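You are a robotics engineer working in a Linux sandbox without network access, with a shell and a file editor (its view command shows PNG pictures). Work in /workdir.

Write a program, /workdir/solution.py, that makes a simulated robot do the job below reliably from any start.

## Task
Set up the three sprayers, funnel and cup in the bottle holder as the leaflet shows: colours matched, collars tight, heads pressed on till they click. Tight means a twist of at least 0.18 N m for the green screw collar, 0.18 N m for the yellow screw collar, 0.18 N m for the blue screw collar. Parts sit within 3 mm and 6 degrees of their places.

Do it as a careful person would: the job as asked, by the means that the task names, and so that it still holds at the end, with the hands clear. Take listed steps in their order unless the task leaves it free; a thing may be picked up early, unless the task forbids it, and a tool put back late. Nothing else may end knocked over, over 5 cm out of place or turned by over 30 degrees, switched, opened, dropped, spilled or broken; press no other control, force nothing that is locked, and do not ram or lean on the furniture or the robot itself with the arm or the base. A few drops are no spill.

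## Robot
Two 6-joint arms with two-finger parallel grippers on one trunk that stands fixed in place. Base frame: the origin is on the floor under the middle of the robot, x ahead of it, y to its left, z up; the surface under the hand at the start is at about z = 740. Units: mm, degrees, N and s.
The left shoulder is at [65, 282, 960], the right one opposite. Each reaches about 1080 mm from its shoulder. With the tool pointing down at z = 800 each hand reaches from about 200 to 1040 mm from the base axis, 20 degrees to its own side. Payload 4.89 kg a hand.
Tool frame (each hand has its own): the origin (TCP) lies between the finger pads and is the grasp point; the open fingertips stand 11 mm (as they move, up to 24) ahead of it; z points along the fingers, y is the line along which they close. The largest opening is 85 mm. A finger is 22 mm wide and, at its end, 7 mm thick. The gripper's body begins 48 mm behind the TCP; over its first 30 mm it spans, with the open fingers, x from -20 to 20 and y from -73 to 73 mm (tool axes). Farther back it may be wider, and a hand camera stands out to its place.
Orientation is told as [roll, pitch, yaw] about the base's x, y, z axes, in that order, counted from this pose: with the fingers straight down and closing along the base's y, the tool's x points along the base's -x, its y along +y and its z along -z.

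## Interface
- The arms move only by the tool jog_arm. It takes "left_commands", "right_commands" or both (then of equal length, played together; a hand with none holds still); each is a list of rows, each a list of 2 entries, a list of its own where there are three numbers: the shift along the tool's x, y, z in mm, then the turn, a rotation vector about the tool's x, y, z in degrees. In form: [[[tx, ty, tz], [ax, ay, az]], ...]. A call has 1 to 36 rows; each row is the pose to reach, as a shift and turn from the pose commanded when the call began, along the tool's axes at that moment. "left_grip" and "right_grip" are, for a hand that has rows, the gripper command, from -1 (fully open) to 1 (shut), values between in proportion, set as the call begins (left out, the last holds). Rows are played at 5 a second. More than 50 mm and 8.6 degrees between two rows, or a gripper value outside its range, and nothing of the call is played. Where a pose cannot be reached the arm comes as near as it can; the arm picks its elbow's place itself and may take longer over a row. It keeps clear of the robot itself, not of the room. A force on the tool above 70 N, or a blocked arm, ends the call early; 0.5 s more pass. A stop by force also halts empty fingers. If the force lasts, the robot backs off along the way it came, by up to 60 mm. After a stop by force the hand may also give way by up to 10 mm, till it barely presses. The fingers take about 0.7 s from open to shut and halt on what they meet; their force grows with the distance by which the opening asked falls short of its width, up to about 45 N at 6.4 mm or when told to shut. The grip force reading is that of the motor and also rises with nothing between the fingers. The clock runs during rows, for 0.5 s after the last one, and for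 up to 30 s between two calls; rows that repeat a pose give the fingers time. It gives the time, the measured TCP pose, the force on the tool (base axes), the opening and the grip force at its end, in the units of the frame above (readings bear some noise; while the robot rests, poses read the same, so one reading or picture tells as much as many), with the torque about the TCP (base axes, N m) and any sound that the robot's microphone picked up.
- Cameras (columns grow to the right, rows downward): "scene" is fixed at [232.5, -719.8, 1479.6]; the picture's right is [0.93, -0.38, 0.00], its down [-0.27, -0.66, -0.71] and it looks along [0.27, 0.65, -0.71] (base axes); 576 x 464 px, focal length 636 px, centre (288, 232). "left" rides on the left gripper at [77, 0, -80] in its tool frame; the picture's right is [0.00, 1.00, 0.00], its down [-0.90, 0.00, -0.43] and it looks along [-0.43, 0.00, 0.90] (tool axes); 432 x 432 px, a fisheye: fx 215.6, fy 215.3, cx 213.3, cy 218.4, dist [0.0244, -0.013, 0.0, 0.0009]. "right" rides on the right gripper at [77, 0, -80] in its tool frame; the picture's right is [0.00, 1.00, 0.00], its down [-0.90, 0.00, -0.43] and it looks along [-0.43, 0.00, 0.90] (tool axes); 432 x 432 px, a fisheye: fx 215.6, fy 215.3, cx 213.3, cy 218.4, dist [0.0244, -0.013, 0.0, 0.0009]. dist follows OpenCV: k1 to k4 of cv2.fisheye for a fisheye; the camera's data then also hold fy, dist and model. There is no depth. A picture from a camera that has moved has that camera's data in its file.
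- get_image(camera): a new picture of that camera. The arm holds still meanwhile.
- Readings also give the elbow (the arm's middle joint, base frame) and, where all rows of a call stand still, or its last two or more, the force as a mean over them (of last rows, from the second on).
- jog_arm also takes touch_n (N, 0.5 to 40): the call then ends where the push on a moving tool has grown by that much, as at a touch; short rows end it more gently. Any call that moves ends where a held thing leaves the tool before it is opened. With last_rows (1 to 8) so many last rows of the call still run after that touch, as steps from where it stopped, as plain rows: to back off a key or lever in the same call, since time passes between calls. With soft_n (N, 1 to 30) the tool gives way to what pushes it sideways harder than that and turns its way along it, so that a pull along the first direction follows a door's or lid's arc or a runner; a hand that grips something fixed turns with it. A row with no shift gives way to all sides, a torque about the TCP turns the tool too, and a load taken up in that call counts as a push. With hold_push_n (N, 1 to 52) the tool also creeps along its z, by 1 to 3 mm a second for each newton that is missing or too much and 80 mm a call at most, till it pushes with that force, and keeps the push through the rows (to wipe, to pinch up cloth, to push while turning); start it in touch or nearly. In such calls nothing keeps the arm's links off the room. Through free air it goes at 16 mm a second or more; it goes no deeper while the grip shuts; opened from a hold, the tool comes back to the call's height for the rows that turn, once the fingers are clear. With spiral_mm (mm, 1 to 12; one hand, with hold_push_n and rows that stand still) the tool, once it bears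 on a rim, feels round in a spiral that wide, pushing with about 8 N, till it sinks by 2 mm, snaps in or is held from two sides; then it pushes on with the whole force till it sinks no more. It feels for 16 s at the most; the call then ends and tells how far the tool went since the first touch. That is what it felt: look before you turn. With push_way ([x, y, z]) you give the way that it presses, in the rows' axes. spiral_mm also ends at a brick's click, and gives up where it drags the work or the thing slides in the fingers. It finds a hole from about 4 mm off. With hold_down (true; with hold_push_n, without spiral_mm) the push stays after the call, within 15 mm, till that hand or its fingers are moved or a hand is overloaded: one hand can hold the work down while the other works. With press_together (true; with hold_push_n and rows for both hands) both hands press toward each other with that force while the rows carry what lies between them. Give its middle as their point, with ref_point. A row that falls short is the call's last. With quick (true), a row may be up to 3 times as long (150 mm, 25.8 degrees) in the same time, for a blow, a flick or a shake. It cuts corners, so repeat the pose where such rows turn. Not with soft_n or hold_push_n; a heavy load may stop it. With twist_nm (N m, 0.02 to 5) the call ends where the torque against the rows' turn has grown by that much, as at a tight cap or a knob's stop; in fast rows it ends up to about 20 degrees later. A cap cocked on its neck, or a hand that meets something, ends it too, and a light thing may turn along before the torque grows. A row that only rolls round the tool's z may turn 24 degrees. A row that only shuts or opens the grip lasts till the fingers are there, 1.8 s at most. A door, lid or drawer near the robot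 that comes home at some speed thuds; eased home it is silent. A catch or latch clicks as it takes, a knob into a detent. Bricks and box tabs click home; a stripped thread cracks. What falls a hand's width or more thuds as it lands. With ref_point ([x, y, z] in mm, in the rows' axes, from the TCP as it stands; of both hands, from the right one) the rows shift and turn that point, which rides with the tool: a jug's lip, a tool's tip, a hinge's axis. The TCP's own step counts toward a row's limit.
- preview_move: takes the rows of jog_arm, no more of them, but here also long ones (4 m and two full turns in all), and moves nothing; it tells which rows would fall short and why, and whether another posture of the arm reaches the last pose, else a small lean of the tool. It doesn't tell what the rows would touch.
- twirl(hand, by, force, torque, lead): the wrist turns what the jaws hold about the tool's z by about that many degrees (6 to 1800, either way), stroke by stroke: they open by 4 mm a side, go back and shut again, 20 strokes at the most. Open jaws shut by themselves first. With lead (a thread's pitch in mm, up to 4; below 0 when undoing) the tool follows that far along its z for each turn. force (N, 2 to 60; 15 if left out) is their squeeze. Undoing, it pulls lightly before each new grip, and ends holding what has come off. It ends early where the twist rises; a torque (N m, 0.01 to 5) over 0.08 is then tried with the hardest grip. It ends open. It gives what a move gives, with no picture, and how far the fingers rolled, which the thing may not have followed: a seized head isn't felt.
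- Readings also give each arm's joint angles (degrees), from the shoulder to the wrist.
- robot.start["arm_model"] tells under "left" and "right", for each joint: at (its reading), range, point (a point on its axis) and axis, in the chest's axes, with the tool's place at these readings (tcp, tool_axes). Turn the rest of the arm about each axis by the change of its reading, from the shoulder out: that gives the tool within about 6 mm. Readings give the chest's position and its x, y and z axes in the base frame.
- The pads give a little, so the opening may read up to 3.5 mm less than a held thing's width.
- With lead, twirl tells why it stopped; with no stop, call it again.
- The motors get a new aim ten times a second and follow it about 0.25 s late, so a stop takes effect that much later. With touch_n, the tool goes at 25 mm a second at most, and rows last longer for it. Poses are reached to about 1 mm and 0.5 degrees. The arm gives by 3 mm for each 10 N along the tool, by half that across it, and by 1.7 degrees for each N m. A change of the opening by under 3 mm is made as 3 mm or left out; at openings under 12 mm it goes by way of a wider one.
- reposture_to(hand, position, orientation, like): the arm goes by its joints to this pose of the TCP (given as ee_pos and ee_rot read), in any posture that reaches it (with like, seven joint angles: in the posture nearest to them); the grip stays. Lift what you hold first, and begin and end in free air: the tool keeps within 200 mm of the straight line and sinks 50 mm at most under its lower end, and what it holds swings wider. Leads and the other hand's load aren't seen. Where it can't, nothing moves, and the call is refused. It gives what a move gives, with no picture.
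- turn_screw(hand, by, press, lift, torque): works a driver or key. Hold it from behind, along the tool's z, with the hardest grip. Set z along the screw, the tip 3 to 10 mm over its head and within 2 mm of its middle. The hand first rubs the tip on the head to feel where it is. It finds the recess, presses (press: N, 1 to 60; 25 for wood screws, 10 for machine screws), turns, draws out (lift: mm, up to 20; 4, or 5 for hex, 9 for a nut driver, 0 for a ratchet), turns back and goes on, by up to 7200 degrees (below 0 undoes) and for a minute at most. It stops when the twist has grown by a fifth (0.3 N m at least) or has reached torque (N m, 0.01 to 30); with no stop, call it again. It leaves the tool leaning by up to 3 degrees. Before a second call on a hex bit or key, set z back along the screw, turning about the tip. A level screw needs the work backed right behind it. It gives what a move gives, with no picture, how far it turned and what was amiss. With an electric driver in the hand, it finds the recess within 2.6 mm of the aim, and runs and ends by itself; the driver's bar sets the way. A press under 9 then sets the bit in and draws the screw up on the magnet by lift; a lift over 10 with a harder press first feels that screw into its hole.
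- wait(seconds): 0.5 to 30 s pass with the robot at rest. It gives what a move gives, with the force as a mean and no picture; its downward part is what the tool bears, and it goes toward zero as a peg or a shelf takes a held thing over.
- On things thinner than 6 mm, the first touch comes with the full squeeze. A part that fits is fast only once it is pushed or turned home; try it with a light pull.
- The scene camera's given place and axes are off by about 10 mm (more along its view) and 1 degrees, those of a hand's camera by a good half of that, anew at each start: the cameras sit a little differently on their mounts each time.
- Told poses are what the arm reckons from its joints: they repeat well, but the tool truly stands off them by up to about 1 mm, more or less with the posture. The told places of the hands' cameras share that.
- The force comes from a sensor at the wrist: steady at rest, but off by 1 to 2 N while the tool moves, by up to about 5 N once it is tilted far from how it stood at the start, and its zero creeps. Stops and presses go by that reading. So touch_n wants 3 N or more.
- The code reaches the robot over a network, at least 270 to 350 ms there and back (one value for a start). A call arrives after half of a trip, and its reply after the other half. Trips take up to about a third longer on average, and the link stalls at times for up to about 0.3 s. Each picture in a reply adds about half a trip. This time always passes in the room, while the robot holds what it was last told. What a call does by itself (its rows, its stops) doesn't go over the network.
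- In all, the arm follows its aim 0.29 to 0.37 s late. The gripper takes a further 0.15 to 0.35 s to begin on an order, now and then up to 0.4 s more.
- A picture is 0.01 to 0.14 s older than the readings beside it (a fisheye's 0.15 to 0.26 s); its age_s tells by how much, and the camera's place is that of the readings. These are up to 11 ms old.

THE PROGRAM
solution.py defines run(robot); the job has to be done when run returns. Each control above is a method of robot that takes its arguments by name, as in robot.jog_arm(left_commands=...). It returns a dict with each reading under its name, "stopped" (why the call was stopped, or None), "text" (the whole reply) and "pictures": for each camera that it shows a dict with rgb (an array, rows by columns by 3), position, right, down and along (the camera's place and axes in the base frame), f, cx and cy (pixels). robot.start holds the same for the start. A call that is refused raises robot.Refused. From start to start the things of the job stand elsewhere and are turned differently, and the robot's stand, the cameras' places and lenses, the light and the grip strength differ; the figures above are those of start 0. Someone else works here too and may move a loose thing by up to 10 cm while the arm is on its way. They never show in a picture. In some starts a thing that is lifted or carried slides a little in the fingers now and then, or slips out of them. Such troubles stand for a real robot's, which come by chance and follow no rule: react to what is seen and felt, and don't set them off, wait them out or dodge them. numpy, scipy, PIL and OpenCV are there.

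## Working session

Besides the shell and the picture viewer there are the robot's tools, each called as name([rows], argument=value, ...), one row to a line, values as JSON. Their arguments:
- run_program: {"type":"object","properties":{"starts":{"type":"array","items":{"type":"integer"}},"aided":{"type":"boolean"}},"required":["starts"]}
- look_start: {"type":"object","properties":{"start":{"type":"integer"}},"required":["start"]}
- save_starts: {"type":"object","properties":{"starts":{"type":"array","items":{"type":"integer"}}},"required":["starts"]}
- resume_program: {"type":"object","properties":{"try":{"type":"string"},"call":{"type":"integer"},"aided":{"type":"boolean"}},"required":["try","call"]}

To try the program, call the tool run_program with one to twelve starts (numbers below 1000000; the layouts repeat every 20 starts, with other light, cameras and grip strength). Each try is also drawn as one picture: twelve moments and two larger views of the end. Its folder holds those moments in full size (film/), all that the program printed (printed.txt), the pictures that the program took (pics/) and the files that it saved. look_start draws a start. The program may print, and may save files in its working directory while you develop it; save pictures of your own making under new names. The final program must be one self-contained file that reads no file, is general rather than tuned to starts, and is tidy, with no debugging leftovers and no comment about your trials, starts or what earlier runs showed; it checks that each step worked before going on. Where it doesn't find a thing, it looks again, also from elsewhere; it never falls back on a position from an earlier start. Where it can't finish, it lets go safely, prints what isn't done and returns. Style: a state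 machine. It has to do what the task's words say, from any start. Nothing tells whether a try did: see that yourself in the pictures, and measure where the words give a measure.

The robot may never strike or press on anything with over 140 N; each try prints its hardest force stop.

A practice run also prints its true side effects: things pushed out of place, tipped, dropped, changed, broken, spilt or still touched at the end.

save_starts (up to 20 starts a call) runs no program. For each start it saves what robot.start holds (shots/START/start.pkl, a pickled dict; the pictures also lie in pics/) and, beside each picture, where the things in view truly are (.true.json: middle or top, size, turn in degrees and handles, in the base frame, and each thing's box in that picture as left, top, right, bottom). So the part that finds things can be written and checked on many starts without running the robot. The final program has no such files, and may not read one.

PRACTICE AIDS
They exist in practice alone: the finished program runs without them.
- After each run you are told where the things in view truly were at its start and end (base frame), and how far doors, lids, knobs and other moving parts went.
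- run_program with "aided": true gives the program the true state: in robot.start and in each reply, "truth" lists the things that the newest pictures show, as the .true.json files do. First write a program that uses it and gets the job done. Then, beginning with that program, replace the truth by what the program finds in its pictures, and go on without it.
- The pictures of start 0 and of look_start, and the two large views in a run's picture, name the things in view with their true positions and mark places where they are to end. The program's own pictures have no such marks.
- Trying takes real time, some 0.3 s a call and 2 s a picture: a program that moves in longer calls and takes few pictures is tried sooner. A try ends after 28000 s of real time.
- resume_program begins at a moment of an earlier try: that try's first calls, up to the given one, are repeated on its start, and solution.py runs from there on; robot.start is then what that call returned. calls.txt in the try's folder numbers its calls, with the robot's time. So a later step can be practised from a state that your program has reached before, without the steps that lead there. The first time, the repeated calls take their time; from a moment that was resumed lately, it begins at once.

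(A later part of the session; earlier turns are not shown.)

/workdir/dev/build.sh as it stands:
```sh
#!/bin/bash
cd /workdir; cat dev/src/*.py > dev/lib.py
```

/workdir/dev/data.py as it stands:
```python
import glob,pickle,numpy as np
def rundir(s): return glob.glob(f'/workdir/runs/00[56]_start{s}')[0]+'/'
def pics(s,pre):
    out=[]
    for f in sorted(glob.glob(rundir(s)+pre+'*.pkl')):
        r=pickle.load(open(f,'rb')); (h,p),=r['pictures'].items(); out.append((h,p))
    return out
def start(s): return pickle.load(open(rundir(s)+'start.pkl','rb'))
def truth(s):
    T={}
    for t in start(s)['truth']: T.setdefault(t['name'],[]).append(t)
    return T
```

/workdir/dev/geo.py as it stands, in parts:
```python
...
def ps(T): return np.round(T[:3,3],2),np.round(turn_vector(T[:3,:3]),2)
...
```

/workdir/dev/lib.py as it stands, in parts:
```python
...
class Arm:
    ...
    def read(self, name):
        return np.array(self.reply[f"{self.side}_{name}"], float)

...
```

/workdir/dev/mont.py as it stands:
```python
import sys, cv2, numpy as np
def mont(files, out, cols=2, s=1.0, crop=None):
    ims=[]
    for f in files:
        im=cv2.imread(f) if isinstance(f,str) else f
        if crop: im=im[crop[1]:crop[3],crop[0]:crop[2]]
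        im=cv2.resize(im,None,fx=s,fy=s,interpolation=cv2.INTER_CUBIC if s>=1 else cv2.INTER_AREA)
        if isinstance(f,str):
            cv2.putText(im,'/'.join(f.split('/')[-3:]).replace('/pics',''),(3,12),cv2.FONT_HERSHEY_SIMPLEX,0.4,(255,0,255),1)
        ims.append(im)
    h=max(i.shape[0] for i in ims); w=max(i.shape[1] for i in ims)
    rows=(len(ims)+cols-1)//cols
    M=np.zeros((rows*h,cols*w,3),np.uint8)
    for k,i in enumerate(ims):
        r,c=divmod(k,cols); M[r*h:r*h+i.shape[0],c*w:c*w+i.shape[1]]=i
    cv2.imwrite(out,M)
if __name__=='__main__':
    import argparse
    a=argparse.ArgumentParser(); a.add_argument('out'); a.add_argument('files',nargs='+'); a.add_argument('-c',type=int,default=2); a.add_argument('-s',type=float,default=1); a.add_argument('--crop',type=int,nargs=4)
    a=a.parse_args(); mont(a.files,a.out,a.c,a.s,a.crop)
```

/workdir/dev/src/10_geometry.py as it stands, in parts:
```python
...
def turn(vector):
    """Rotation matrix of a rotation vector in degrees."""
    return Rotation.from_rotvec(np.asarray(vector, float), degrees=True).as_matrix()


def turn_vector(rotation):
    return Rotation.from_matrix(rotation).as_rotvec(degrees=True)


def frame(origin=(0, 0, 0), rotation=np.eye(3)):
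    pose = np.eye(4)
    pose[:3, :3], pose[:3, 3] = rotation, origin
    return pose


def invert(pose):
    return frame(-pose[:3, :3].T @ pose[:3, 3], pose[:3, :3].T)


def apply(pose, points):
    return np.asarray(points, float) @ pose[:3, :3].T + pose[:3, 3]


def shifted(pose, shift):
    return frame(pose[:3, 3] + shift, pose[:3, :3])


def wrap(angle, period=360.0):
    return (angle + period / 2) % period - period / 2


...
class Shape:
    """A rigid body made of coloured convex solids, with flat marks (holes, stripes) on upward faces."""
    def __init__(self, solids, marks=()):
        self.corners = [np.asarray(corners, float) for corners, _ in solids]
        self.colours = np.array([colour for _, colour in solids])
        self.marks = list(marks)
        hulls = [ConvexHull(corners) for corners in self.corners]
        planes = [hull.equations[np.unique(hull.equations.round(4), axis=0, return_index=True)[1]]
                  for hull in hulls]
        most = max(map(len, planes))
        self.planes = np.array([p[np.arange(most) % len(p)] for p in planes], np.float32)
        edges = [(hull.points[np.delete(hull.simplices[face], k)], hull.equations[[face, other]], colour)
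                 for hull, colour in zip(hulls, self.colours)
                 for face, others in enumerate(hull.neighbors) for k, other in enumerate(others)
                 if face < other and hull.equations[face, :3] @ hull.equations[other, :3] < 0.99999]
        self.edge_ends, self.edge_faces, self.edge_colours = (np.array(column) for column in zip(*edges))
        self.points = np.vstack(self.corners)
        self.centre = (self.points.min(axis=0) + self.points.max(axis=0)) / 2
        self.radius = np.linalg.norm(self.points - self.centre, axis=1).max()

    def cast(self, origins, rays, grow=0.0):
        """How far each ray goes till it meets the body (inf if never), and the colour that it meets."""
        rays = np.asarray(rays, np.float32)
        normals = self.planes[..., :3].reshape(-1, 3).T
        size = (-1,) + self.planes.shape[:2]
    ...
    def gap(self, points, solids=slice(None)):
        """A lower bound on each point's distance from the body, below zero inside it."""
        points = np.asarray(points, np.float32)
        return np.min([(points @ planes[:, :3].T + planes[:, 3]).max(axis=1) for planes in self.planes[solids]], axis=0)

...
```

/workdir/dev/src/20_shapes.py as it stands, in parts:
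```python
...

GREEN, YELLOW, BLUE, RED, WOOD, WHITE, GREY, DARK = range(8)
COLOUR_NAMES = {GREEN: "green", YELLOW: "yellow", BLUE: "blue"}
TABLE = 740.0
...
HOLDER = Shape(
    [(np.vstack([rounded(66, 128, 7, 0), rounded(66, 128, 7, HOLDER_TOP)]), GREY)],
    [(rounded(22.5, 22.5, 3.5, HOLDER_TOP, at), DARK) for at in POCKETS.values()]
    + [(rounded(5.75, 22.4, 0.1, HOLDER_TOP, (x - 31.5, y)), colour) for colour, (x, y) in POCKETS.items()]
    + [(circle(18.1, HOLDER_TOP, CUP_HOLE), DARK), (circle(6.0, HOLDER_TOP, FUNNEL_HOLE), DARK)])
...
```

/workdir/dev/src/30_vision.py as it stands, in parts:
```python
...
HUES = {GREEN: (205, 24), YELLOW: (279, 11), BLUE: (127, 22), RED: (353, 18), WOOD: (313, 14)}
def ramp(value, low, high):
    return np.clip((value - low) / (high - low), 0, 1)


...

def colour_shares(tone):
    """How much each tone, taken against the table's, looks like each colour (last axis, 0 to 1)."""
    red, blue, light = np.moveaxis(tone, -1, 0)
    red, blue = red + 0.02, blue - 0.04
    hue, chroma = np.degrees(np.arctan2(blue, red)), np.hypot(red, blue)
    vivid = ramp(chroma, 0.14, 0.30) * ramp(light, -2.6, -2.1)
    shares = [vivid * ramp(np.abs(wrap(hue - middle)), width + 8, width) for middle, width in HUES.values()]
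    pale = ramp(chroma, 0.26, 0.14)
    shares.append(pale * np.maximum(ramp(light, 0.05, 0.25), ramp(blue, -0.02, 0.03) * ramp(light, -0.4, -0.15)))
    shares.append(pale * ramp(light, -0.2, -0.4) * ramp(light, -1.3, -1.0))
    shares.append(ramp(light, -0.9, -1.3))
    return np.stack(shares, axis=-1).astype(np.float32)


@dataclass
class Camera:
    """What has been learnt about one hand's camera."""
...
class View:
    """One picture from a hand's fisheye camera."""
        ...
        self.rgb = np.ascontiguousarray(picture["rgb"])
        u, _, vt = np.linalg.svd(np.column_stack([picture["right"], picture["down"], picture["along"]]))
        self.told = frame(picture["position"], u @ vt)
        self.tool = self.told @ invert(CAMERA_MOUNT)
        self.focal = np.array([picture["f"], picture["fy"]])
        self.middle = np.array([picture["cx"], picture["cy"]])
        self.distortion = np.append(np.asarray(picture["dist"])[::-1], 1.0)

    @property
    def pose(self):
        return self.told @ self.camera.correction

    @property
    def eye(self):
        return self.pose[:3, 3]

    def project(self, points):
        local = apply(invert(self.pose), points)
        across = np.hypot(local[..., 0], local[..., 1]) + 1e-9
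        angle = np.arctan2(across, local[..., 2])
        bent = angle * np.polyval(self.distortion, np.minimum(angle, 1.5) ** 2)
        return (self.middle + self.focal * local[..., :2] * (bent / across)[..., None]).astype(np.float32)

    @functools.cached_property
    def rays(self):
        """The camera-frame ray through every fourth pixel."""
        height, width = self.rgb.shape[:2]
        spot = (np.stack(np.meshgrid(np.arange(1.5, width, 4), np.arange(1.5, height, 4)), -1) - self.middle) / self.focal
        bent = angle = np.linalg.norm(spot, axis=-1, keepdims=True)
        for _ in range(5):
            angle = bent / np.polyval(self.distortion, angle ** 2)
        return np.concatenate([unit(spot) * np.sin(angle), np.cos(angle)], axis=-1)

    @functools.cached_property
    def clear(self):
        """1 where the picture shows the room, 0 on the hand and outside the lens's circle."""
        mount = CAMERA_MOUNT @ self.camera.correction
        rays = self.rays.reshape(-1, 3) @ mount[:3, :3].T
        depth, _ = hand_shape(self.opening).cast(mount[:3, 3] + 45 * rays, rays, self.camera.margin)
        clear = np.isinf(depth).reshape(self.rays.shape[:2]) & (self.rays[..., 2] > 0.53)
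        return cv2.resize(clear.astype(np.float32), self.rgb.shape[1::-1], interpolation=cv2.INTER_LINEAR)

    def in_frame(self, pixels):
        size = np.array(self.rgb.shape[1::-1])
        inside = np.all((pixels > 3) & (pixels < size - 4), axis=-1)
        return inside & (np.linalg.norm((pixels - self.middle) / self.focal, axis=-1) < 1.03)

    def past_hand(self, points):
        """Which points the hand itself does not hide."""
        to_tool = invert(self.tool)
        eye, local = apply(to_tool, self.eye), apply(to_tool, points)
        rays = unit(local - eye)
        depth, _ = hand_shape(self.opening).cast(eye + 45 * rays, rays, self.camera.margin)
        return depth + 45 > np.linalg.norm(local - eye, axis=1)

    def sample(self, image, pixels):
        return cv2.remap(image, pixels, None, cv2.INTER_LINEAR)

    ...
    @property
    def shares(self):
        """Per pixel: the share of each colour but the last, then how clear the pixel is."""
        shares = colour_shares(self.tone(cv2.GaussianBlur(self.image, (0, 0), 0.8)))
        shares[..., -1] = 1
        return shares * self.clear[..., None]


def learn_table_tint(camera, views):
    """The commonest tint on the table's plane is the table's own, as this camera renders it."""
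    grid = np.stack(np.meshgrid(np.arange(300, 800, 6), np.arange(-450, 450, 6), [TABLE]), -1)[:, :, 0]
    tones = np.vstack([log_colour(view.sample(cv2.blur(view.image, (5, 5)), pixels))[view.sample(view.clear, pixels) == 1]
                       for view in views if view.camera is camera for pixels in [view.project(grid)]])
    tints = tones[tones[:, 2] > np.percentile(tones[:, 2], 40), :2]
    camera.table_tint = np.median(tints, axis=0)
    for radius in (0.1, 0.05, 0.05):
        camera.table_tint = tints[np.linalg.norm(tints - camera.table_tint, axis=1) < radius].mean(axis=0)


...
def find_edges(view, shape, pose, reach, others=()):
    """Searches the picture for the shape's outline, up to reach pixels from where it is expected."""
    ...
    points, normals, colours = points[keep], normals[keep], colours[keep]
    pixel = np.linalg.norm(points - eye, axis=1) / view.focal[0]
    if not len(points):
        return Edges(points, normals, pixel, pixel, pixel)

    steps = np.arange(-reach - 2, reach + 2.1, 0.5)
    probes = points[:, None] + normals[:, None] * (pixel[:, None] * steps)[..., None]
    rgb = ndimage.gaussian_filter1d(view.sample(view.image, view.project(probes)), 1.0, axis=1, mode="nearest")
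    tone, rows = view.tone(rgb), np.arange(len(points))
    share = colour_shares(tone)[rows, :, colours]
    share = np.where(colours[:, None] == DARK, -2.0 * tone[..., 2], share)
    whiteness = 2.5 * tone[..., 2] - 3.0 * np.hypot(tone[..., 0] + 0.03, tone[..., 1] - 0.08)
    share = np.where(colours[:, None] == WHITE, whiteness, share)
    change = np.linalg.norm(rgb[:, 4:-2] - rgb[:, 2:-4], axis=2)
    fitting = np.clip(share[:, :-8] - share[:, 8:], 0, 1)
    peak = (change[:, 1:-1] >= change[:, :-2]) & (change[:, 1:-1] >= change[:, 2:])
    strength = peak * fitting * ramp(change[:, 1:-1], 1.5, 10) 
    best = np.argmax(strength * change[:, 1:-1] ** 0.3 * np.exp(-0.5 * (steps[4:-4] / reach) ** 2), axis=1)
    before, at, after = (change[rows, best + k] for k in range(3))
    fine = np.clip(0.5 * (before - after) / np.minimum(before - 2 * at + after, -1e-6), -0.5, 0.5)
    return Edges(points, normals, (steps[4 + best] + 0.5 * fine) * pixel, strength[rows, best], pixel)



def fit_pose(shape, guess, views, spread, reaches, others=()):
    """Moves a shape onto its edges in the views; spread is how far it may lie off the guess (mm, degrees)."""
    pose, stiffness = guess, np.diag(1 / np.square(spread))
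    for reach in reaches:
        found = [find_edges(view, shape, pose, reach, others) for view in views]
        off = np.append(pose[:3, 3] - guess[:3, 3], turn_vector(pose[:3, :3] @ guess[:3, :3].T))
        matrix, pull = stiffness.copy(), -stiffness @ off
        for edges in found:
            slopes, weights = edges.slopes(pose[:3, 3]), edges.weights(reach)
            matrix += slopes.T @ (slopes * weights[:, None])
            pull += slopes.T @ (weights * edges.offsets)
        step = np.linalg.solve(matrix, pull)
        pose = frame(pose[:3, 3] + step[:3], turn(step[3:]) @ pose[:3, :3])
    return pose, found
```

View /workdir/v/m.png

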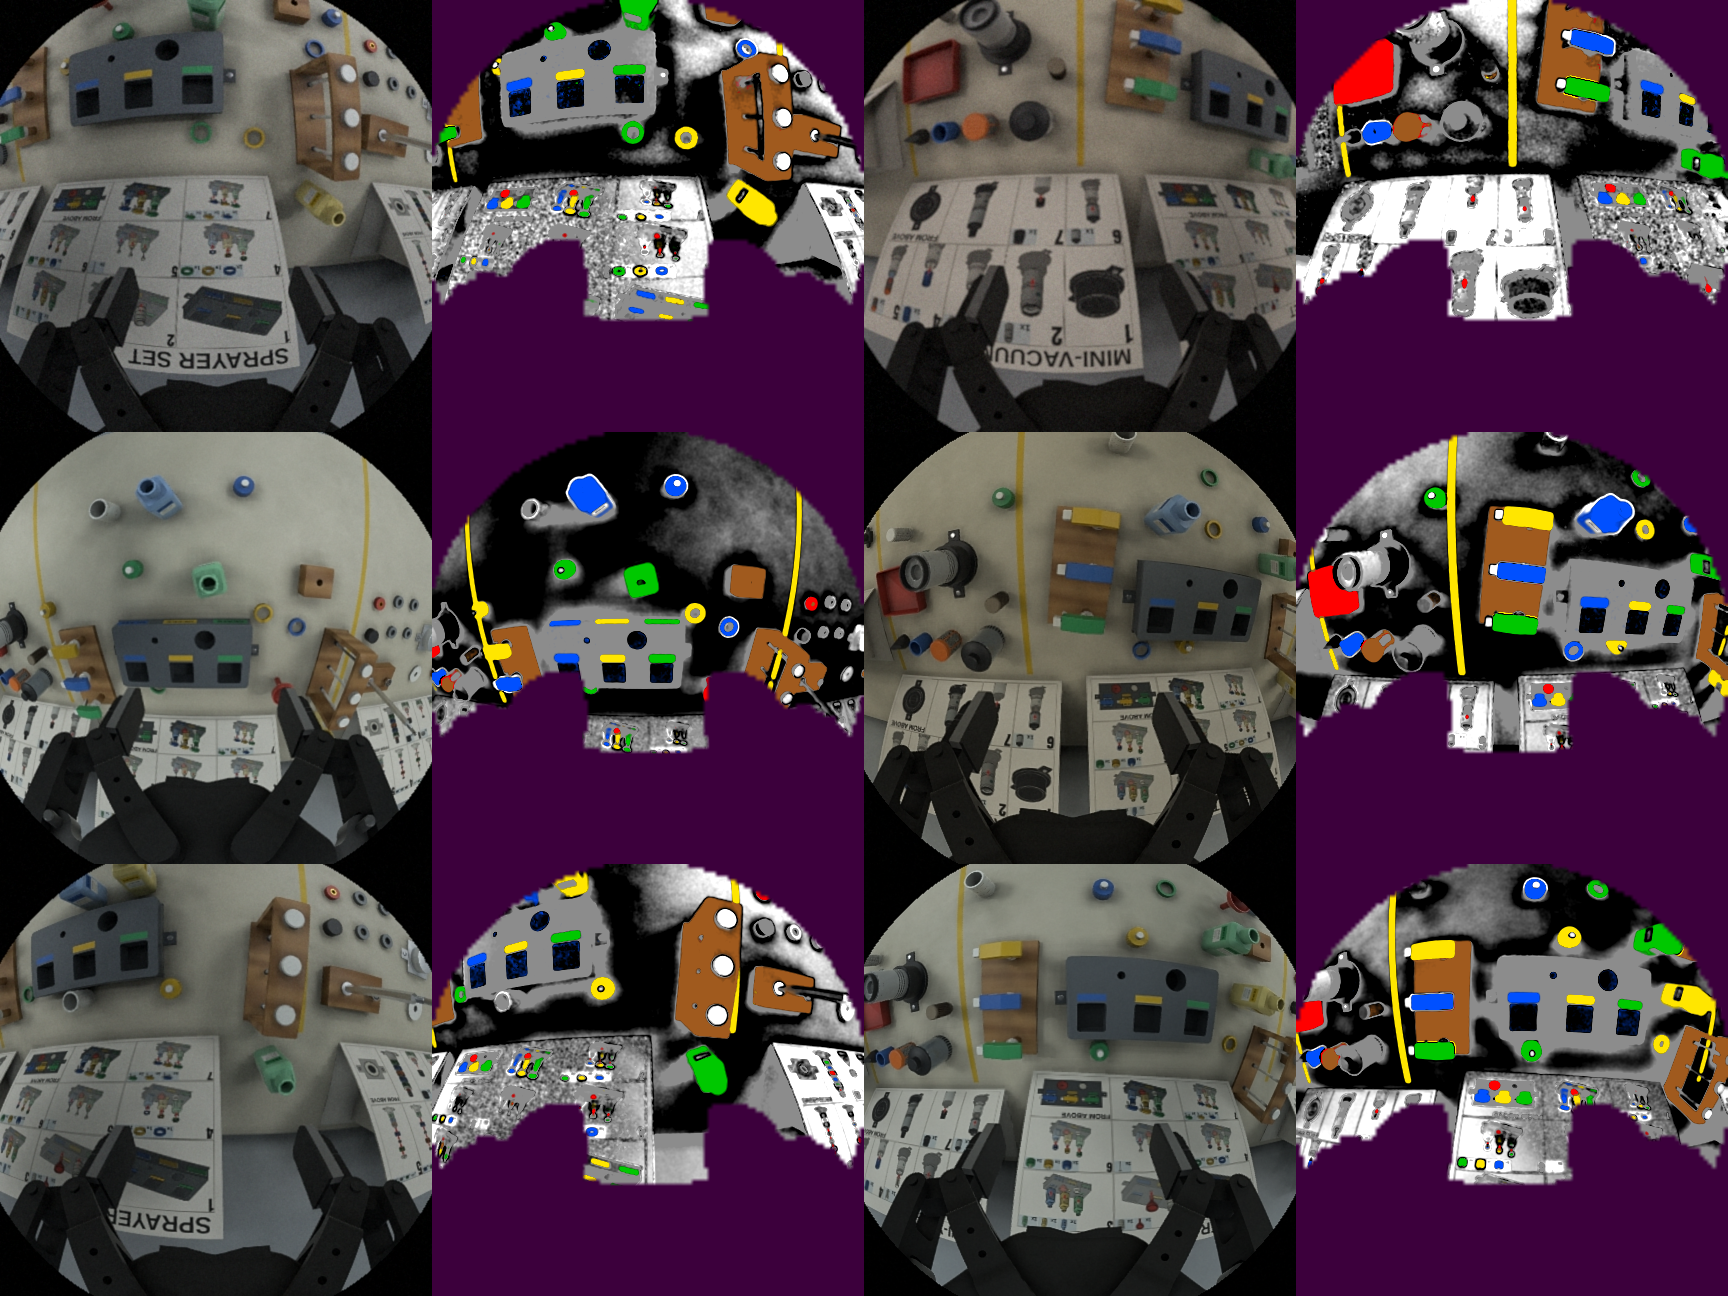

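```bash
cd /workdir; python3 - <<'EOF'
s=open('/workdir/dev/src/20_shapes.py').read()
s=s.replace("GREEN, YELLOW, BLUE, RED, WOOD, WHITE, GREY, DARK = range(8)","GREEN, YELLOW, BLUE, RED, WOOD, WHITE, DARK = range(7)").replace("HOLDER_TOP)]), GREY)","HOLDER_TOP)]), DARK)")
open('/workdir/dev/src/20_shapes.py','w').write(s)

s=open('/workdir/dev/src/30_vision.py').read()
old=s[s.index("def colour_shares"):s.index("@dataclass\nclass Camera")]
s=s.replace(old,'''def hue_shares(tone):
    """How much each tone, taken against the table's, has each hue (last axis, 0 to 1)."""
    red, blue = tone[..., 0] + 0.02, tone[..., 1] - 0.04
    hue = np.degrees(np.arctan2(blue, red))
    vivid = ramp(np.hypot(red, blue), 0.14, 0.30) * ramp(tone[..., 2], -2.6, -2.1)
    return np.stack([vivid * ramp(np.abs(wrap(hue - middle)), width + 8, width) for middle, width in HUES.values()], -1)


def colour_levels(tone):
    """For each colour (last axis), a level that falls by about 1 from a thing of that colour to what lies around it."""
    white = 2.5 * tone[..., 2:] - 3.0 * np.hypot(tone[..., :1] + 0.03, tone[..., 1:2] - 0.08)
    return np.concatenate([hue_shares(tone), white, -2.0 * tone[..., 2:]], axis=-1)


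''')
old=s[s.index("    @property\n    def shares"):s.index("def learn_table_tint")]
s=s.replace(old,'''    def shares(self):
        """Per pixel: the share of each colour, and last how clear the pixel is."""
        tone = self.tone(cv2.GaussianBlur(self.image, (0, 0), 0.8))
        hues = hue_shares(tone)
        around = cv2.medianBlur(np.clip(tone[..., 2] * 60 + 190, 0, 255).astype(np.uint8), 41)
        lighter, pale = tone[..., 2] - (around - 190.0) / 60, ramp(np.hypot(tone[..., 0], tone[..., 1] - 0.06), 0.3, 0.15)
        shares = np.dstack([hues, pale * ramp(lighter, 0.03, 0.2), pale * ramp(lighter, -0.1, -0.5), np.ones_like(pale)])
        return (shares * self.clear[..., None]).astype(np.float32)


''')
old=s[s.index("    tone, rows = view.tone(rgb)"):s.index("    change = np.linalg")]
s=s.replace(old,'''    rows = np.arange(len(points))
    level = colour_levels(view.tone(rgb))[rows, :, colours]
''').replace("np.clip(share[:, :-8] - share[:, 8:], 0, 1)","np.clip(level[:, :-8] - level[:, 8:], 0, 1)").replace("1.5, 10) \n","1.5, 10)\n")
open('/workdir/dev/src/30_vision.py','w').write(s)

s=open('/workdir/dev/src/10_geometry.py').read()
s=s.replace('''        self.radius = np.linalg.norm(self.points - self.centre, axis=1).max()
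''','''        self.radius = np.linalg.norm(self.points - self.centre, axis=1).max()

    def only_marks(self, colours):
        """The marks of these colours, as thin solids."""
        return Shape([(np.vstack([corners - Z, corners + Z]), colour) for corners, colour in self.marks if colour in colours])
''')
open('/workdir/dev/src/10_geometry.py','w').write(s)
EOF
cat > dev/src/35_search.py <<'EOF'


class ColourVolume:
    """How much each cell over a piece of the table has each colour, on average over the views."""

    CELL = 3.0
    LEVELS = (3, 8, 15, 22, 31, 40, 48, 56, 68, 80, 98, 118)

    def __init__(self, views, low, high):
        self.xs, self.ys = (np.arange(a, b, self.CELL) for a, b in zip(low, high))
        total = np.zeros((len(self.LEVELS), len(self.xs), len(self.ys), DARK + 2), np.float32)
        cells = np.stack(np.meshgrid(self.xs, self.ys, [TABLE], indexing="ij"), -1)[:, :, 0]
        for view in views:
            shares = view.shares()
            for layer, level in zip(total, self.LEVELS):
                layer += view.sample(shares, view.project(cells + level * Z))
        self.shares = np.ascontiguousarray(np.moveaxis(total[..., :-1] / (total[..., -1:] + 0.2), -1, 0))

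    def match(self, shape, rest):
        """For each cell, how well the shape, resting there, is filled and not surrounded by its colours."""
        middle = apply(rest, shape.centre)
        steps = self.CELL * np.arange(-(shape.radius // self.CELL) - 4, shape.radius // self.CELL + 5)
        cells = np.stack(np.meshgrid(middle[0] + steps, middle[1] + steps, self.LEVELS, indexing="ij"), -1)
        local = apply(invert(rest), cells.reshape(-1, 3))
        near = np.all((local > shape.points.min(axis=0) - 12) & (local < shape.points.max(axis=0) + 12), axis=1)
        scores = []
        for colour in set(shape.colours) & set(HUES) or set(shape.colours):
            gaps = np.full(len(local), np.inf)
            gaps[near] = shape.gap(local[near], shape.colours == colour)
            inside, around = gaps < 0.5, (gaps > 3) & (gaps < 10)
            kernel = (inside / inside.sum() - around / around.sum()).reshape(cells.shape[:3]).astype(np.float32)
            scores.append(sum(cv2.filter2D(layer, -1, kernel[..., k], borderType=cv2.BORDER_CONSTANT)
                              for k, layer in enumerate(self.shares[colour]) if kernel[..., k].any()))
        return np.min(scores, axis=0)

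    def candidates(self, shape, rests, count):
        """The poses, each at a place of its own, in which the shape suits the colours best."""
        scores = np.stack([self.match(shape, rest) for rest in rests])
        best = scores.max(axis=0)
        peaks = np.argwhere((best == ndimage.maximum_filter(best, 7)) & (best > max(0.3 * best.max(), 0.02)))
        poses = []
        for i, j in sorted(peaks, key=lambda peak: -best[tuple(peak)])[:count]:
            rest = rests[scores[:, i, j].argmax()]
            middle = apply(rest, shape.centre)
            poses.append(shifted(rest, (self.xs[i] - middle[0], self.ys[j] - middle[1], TABLE)))
        return poses
EOF
bash dev/build.sh; sed -i 's/c=vol.candidates(HOLDER,.*/c=vol.candidates(HOLDER.only_marks(HUES),yaws(360,10),3)/' dev/t4.py
(python3 dev/t4.py $(seq 20 29) > v/a.txt 2>&1 & python3 dev/t4.py $(seq 30 39) > v/b.txt 2>&1; wait); cat v/a.txt v/b.txt | sed 's/array//g; s/np.float64//g; s/[()]//g' | cut -c1-220
```

```text
20 holder [[651.,  -3.], 0.52]
   [649.66  -0.59 740.  ] [ 0.    0.   -0.15] 0.83 [[-0.68, -3.7 ,  3.1 ], [-0.06,  0.57,  0.51], [ 0.18, -1.91,  7.38], [ 0.09,  0.03, -0.33]] 4.3 7.5
21 holder [[648.,  -3.], 0.48, [574.,  -5.], 0.09]
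   [649.68  -0.47 740.  ] [0.  0.  0.4] 0.76 [[2.06, 1.85, 2.51], [-0.37,  0.19, -1.02], [-0.05,  2.29, -2.32], [-0.07,  0.55, -0.47]] 4.8 6.7
22 holder [[656.,   4.], 0.33, [581.,  12.], 0.07]
   [649.94   0.11 740.  ] [-0.   -0.    0.15] 0.74 [[ 0.16,  0.75, -2.49], [ 0.47, -0.46,  0.48], [-4.67,  0.27, 11.38], [-0.5 ,  0.59, -0.35]] 3.6 7.2
23 holder [[648.,  -0.], 0.77, [574.,  -0.], 0.14]
   [650.35   0.29 739.99] [-0.    0.   -0.15] 0.84 [[2.66, 2.68, 4.72], [ 0.17, -0.49,  0.04], [-5.42, -2.65,  3.28], [-0.36,  0.73,  0.64]] 4.0 6.4
24 holder [[650.,  48.], 0.68, [576.,  47.], 0.15]
   [650.67  50.01 740.01] [-0.    0.   -0.25] 0.89 [[ 2.05, -2.36,  0.47], [-0.19,  0.01, -0.06], [4.  , 0.91, 6.13], [0.16, 0.12, 0.26]] 4.1 6.4
25 holder [[748., 105.], 0.23, [672., 108.], 0.07]
   [749.33 101.1  740.  ] [0.   0.   0.29] 0.8 [[  3.12,  -3.29, -12.13], [-0.28, -0.05,  0.05], [-2.29,  3.46,  2.06], [ 0.15, -0.35, -0.24]] 4.6 6.4
26 holder [[746.,  40.], 0.45]
   [750.28  48.99 739.99] [-0.    0.   -0.29] 0.87 [[  3.41,  -0.87, -12.98], [-0.15, -0.48,  0.23], [ 6.68,  3.48, -2.95], [-0.32,  0.13,  0.43]] 5.3 7.4
27 holder [[702.,  57.], 0.46, [629.,  52.], 0.04, [ 567., -106.], 0.04]
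   [699.73  50.32 740.  ] [0.   0.   0.26] 0.83 [[ 3.35, -1.19, 11.76], [-0.01,  0.05, -0.07], [-1.86, -3.34, -3.54], [-0.21, -0.78, -0.39]] 5.3 6.1
28 holder [[700.,  52.], 0.48]
   [700.58  50.96 740.01] [ 0.    0.   -0.03] 0.84 [[ 0.55,  4.87, -3.9 ], [ 0.32, -0.25, -0.22], [ 0.69,  0.05, -7.42], [ 0.24, -0.18, -0.53]] 4.4 6.5
29 holder [[ 643., -101.], 0.57]
   [ 650.45 -101.25  739.99] [-0.    0.    0.46] 0.81 [[ 0.01,  5.91, -3.51], [-0.38,  0.11, -0.27], [0.96, 0.22, 6.34], [-0.58,  0.25, -0.47]] 3.0 3.5
30 holder [[656.,  -1.], 0.65]
   [650.19   0.51 740.  ] [-0.    0.    0.18] 0.83 [[  1.5 ,   2.35, -16.82], [-0.22,  0.24,  0.15], [-0.29, -1.56, -7.45], [0.26, 0.36, 0.19]] 4.5 7.8
31 holder [[645.,  -3.], 0.47]
   [649.84  -0.72 740.  ] [-0.    0.   -0.18] 0.8 [[-2.2 ,  0.8 , 21.17], [0.59, 0.1 , 0.66], [0.51, 0.05, 0.86], [-0.52, -0.12,  0.75]] 4.9 7.1
32 holder [[701., -50.], 0.49]
   [700.67 -49.72 740.  ] [-0.    0.    0.31] 0.83 [[-0.96, -3.58, -5.33], [-0.2 ,  0.05,  0.24], [ 2.6 , -3.81, -1.56], [-0.55, -0.4 ,  0.33]] 4.0 6.6
33 holder [[ 650., -103.], 0.42]
   [ 650.5  -100.61  740.01] [-0.    0.   -0.21] 0.77 [[1.09, 1.44, 9.28], [ 0.28, -0.45,  0.32], [ -3.44,   2.94, -12.62], [0.19, 0.22, 0.25]] 3.8 6.3
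34 holder [[646., -99.], 0.38, [574., -94.], 0.1]
   [ 649.39 -100.37  740.  ] [-0.    0.    0.09] 0.83 [[4.29, 4.54, 2.28], [0.28, 0.15, 0.15], [-4.01,  1.14, 10.52], [ 0.14,  0.15, -0.08]] 3.3 5.3
35 holder [[653., -49.], 0.52]
   [650.19 -50.5  740.01] [-0.    0.    0.54] 0.85 [[ 1.86, -1.57, -9.78], [ 0.45,  0.17, -0.27], [-2.3 , -0.87, -2.13], [ 0.21,  0.22, -0.56]] 3.9 4.5
36 holder [[711.,  47.], 0.4]
   [703.94  47.26 740.01] [-0.    0.    1.73] 0.37 [[-0.03, -7.05,  7.13], [-0.82,  0.05, -1.25], [-4.52,  2.07, -5.19], [ 0.81,  1.06, -1.54]] 4.3 5.1
37 holder [[749.,   4.], 0.73]
   [748.94  -0.95 740.  ] [-0.    0.   -0.44] 0.87 [[-7.35, -2.04,  0.32], [-0.28,  0.04,  0.51], [ 3.04, -0.25, -2.83], [-0.12, -0.98,  0.54]] 4.1 6.2
38 holder [[648.,  -8.], 0.58, [575.,  -8.], 0.1]
   [649.15   0.24 740.  ] [ 0.    0.   -0.15] 0.86 [[ 3.94, -1.18,  9.04], [-0.33, -0.04, -0.17], [ 6.78, -0.12, -0.6 ], [-0.08,  0.02,  0.5 ]] 3.7 6.5
39 holder [[644.,   1.], 0.55, [571.,  -3.], 0.1]
   [649.8    1.45 739.99] [ 0.    0.   -0.05] 0.86 [[-3.45, -1.57,  4.36], [-0.51,  0.39, -0.24], [-0.02, -2.4 ,  4.44], [-1.23,  0.23,  0.2 ]] 3.6 6.4
```

```bash
cd /workdir; cat >> dev/src/30_vision.py <<'EOF'


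def fit_cameras(views, holder):
    """Finds the holder's pose and the error of each camera's mount together; returns the pose and how well it fits."""
    cameras = list({id(view.camera): view.camera for view in views}.values())
    spread = np.array([100, 100, 0.01, 0.003, 0.003, 30] + [5, 5, 10, 0.7, 0.7, 0.7] * len(cameras))
    for reach in (16, 16, 12, 12, 8, 8, 5, 3, 2, 2, 2):
        errors = [np.append(camera.correction[:3, 3], turn_vector(camera.correction[:3, :3])) for camera in cameras]
        matrix, pull = np.diag(1 / spread ** 2), -np.concatenate([np.zeros(6)] + errors) / spread ** 2
        found = [find_edges(view, HOLDER, holder, reach) for view in views]
        for view, edges in zip(views, found):
            slopes = np.zeros((len(edges.points), 1 + len(cameras), 6))
            slopes[:, 0] = edges.slopes(holder[:3, 3])
            own = 1 + [camera is view.camera for camera in cameras].index(True)
            slopes[:, own] = -(edges.slopes(view.eye).reshape(-1, 2, 3) @ view.pose[:3, :3]).reshape(-1, 6)
            slopes, weights = slopes.reshape(-1, len(spread)), edges.weights(reach)
            matrix += slopes.T @ (slopes * weights[:, None])
            pull += slopes.T @ (weights * edges.offsets)
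        steps = np.linalg.solve(matrix, pull).reshape(-1, 6)
        holder = frame(holder[:3, 3] + steps[0, :3], turn(steps[0, 3:]) @ holder[:3, :3])
        for camera, step in zip(cameras, steps[1:]):
            camera.correction = camera.correction @ frame(step[:3], turn(step[3:]))
    return holder, min(agreement([edges for view, edges in zip(views, found) if view.camera is camera])
                       for camera in cameras)
EOF
python3 - <<'EOF'
s=open('/workdir/dev/src/30_vision.py').read()
s=s.replace('''def fit_pose(''','''def agreement(found):
    """The share of the outline's points that lie on an edge of the right colour."""
    hits = np.concatenate([edges.hits() for edges in found] + [np.zeros(8)])
    return float(hits.mean())


def fit_pose(''')
s=s.replace('''    @functools.cached_property
    def clear(self):''','''    def clear(self):''').replace("shares * self.clear[..., None]","shares * self.clear()[..., None]").replace("view.sample(view.clear, pixels)","view.sample(view.clear(), pixels)")
s=s.replace('''        return inside & (np.linalg.norm((pixels - self.middle) / self.focal, axis=-1) < 1.03)
''','''        return inside & (np.linalg.norm((pixels - self.middle) / self.focal, axis=-1) < 1.03)

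    def shows(self, point):
        return bool(self.in_frame(self.project(point)) and self.past_hand(point[None])[0])
''')
open('/workdir/dev/src/30_vision.py','w').write(s)
EOF
bash dev/build.sh
cat > dev/t4.py <<'EOF'
import sys,time; sys.path.insert(0,'/workdir/dev')
from geo import *
import data
def yaws(period,step,z=0): return [frame((0,0,z),turn(a*Z)) for a in np.arange(0,period,step)]
def load(s,cal=False):
    cams={'left':Camera(),'right':Camera()}
    SV=[View(p,cams[h],85) for h,p in data.pics(s,'sv')]; CV=[View(p,cams[h],85) for h,p in data.pics(s,'cal')]
    if cal:
        H,d=pickle.load(open(f'/workdir/dev/cache/cal{s}.pkl','rb'))
        for k,c in cams.items(): c.correction,c.table_tint=d[k]; c.margin=2.
        return cams,SV,CV,H
    for c in cams.values(): learn_table_tint(c,SV)
    return cams,SV,CV
def near(V,p,n=5): return sorted([v for v in V if v.shows(p)],key=lambda v:np.linalg.norm(v.eye-p))[:n]
if __name__=='__main__':
  for s in map(int,sys.argv[1:]):
    t=time.time(); cams,SV,CV=load(s); vol=ColourVolume(SV,(450,-300),(900,300)); t1=time.time()
    H=vol.candidates(HOLDER.only_marks(HUES),yaws(360,10),1)[0]
    H,q=fit_cameras(CV+near(SV,H[:3,3],4),H)
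    pickle.dump((H,{k:(c.correction,c.table_tint) for k,c in cams.items()}),open(f'dev/cache/cal{s}.pkl','wb'))
    per=np.array([fit_pose(HOLDER,H,[v],(5,5,.01,.001,.001,.001),(2,2))[0][:2,3]-H[:2,3] for v in CV])
    print(s,*ps(H),round(q,2),[ps(c.correction) for c in cams.values()],np.abs(per).max().round(2),round(time.time()-t1,1))
EOF
(python3 dev/t4.py $(seq 20 29) > v/a.txt 2>&1 & python3 dev/t4.py $(seq 30 39) > v/b.txt 2>&1; wait); cat v/a.txt v/b.txt | sed 's/array//g; s/np.float64//g; s/[()]//g; s/  */ /g' | cut -c1-220
```

```text
20 [649.64 -0.68 739.99] [-0. 0. 0.07] 0.8 [[-0.86, -2.79, 3.1 ], [0.12, 0.63, 0.32], [ 0.17, -2.05, 7.39], [ 0.06, 0.06, -0.54]] 0.3 4.2
21 [649.73 -0.33 740. ] [ 0. 0. -0.01] 0.73 [[2.02, 1.27, 2.53], [-0.49, 0.13, -0.66], [ 0.68, 1.98, -2.38], [-0.13, 0.34, -0.07]] 0.52 4.8
22 [649.82 0.09 739.98] [-0. 0. -0.06] 0.72 [[ 0.58, 1.48, -2.55], [ 0.64, -0.58, 0.63], [-4.55, 0.53, 11.46], [-0.45, 0.5 , -0.18]] 0.47 5.1
23 [650.34 0.25 739.98] [ 0. 0. -0.05] 0.81 [[2. , 3.02, 4.84], [ 0.25, -0.34, -0.01], [-5.42, -2.16, 3.26], [-0.27, 0.74, 0.56]] 0.3 3.4
24 [650.44 49.9 740.01] [-0. 0. -0.03] 0.87 [[ 1.72, -2.58, 0.47], [-0.24, 0.11, -0.28], [3.8 , 0.76, 6.18], [0.13, 0.19, 0.07]] 0.36 3.9
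25 [750.15 100.51 740.02] [ 0. 0. -0.08] 0.79 [[ 3.97, -2.54, -12.65], [-0.16, -0.27, 0.38], [-1.18, 3.39, 1.88], [ 0.12, -0.63, 0.1 ]] 0.46 4.4
26 [749.93 49.52 739.99] [-0. 0. 0.08] 0.86 [[ 3.16, -0.88, -13.24], [-0.16, -0.39, -0.12], [ 5.99, 2.38, -2.66], [-0.51, 0.33, 0.18]] 0.52 3.7
27 [699.99 50.11 740. ] [-0. 0. -0.06] 0.81 [[ 4.17, -0.26, 11.57], [ 0.18, -0.18, 0.17], [-1.58, -3.87, -3.56], [-0.29, -0.9 , -0.11]] 0.57 3.5
28 [700.56 50.94 740.02] [ 0. 0. -0.] 0.82 [[ 0.08, 4.7 , -3.7 ], [ 0.3 , -0.16, -0.15], [ 0.93, 0.44, -7.45], [ 0.3 , -0.22, -0.61]] 0.36 3.4
29 [ 649.76 -101.13 739.98] [-0. 0.01 0.02] 0.78 [[ 0.04, 5.54, -3.73], [-0.47, 0.03, 0.17], [1.24, 0.47, 6.16], [-0.54, 0.13, -0.06]] 0.28 3.8
30 [650.21 0.58 740. ] [ 0. 0. -0.05] 0.8 [[ 1.68, 2.83, -16.82], [-0.13, 0.17, 0.37], [-0.46, -1.77, -7.52], [0.22, 0.36, 0.42]] 0.39 4.1
31 [649.82 -0.76 740. ] [-0. 0. -0.03] 0.78 [[-2.36, 0.75, 21.22], [0.58, 0.17, 0.51], [ 0.78, -0.05, 0.86], [-0.54, -0.16, 0.62]] 0.42 4.8
32 [700.46 -49.89 740. ] [0. 0. 0.05] 0.81 [[-0.25, -4.31, -5.33], [-0.35, -0.11, 0.51], [ 2.93, -3.87, -1.59], [-0.56, -0.5 , 0.55]] 0.58 4.3
33 [ 650.75 -100.67 740.01] [ 0. 0. -0.03] 0.76 [[0.69, 1.51, 9.26], [ 0.3 , -0.34, 0.17], [ -3.65, 2.34, -12.71], [0.07, 0.28, 0.11]] 0.34 3.9
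34 [ 649.3 -100.37 739.99] [-0. 0. 0.04] 0.8 [[4.15, 4.77, 2.27], [0.33, 0.17, 0.2 ], [-4.1 , 0.8 , 10.39], [ 0.05, 0.16, -0.01]] 0.33 4.3
35 [649.78 -50.31 740.01] [ 0. 0. -0.02] 0.83 [[ 2.21, -1.57, -9.85], [0.44, 0.04, 0.24], [-1.51, -1.3 , -2.22], [ 0.12, -0.02, -0.03]] 0.43 4.3
36 [700.66 51.14 740.02] [0. 0. 0.01] 0.78 [[-4.59, 4.08, -0.3 ], [ 0.62, 0.07, -0.24], [ 4.14, -4.42, -8.15], [ 0.4 , 0.08, -0.04]] 0.41 3.5
37 [748.88 -0.56 740. ] [-0. 0.01 -0.12] 0.86 [[-7.63, -1.83, 0.18], [-0.24, 0.14, 0.24], [ 2.77, -0.94, -2.66], [-0.24, -0.89, 0.26]] 0.33 3.7
38 [649.14 0.22 740. ] [ 0. 0. -0.11] 0.84 [[ 3.93, -0.69, 9.06], [-0.23, -0.03, -0.21], [ 6.59, -0.24, -0.62], [-0.11, 0.06, 0.45]] 0.22 3.8
39 [649.79 1.4 739.97] [0. 0.01 0.04] 0.84 [[-3.79, -1.27, 4.43], [-0.45, 0.47, -0.32], [ 0.41, -2.68, 4.48], [-1.29, 0.16, 0.11]] 0.53 3.3
```

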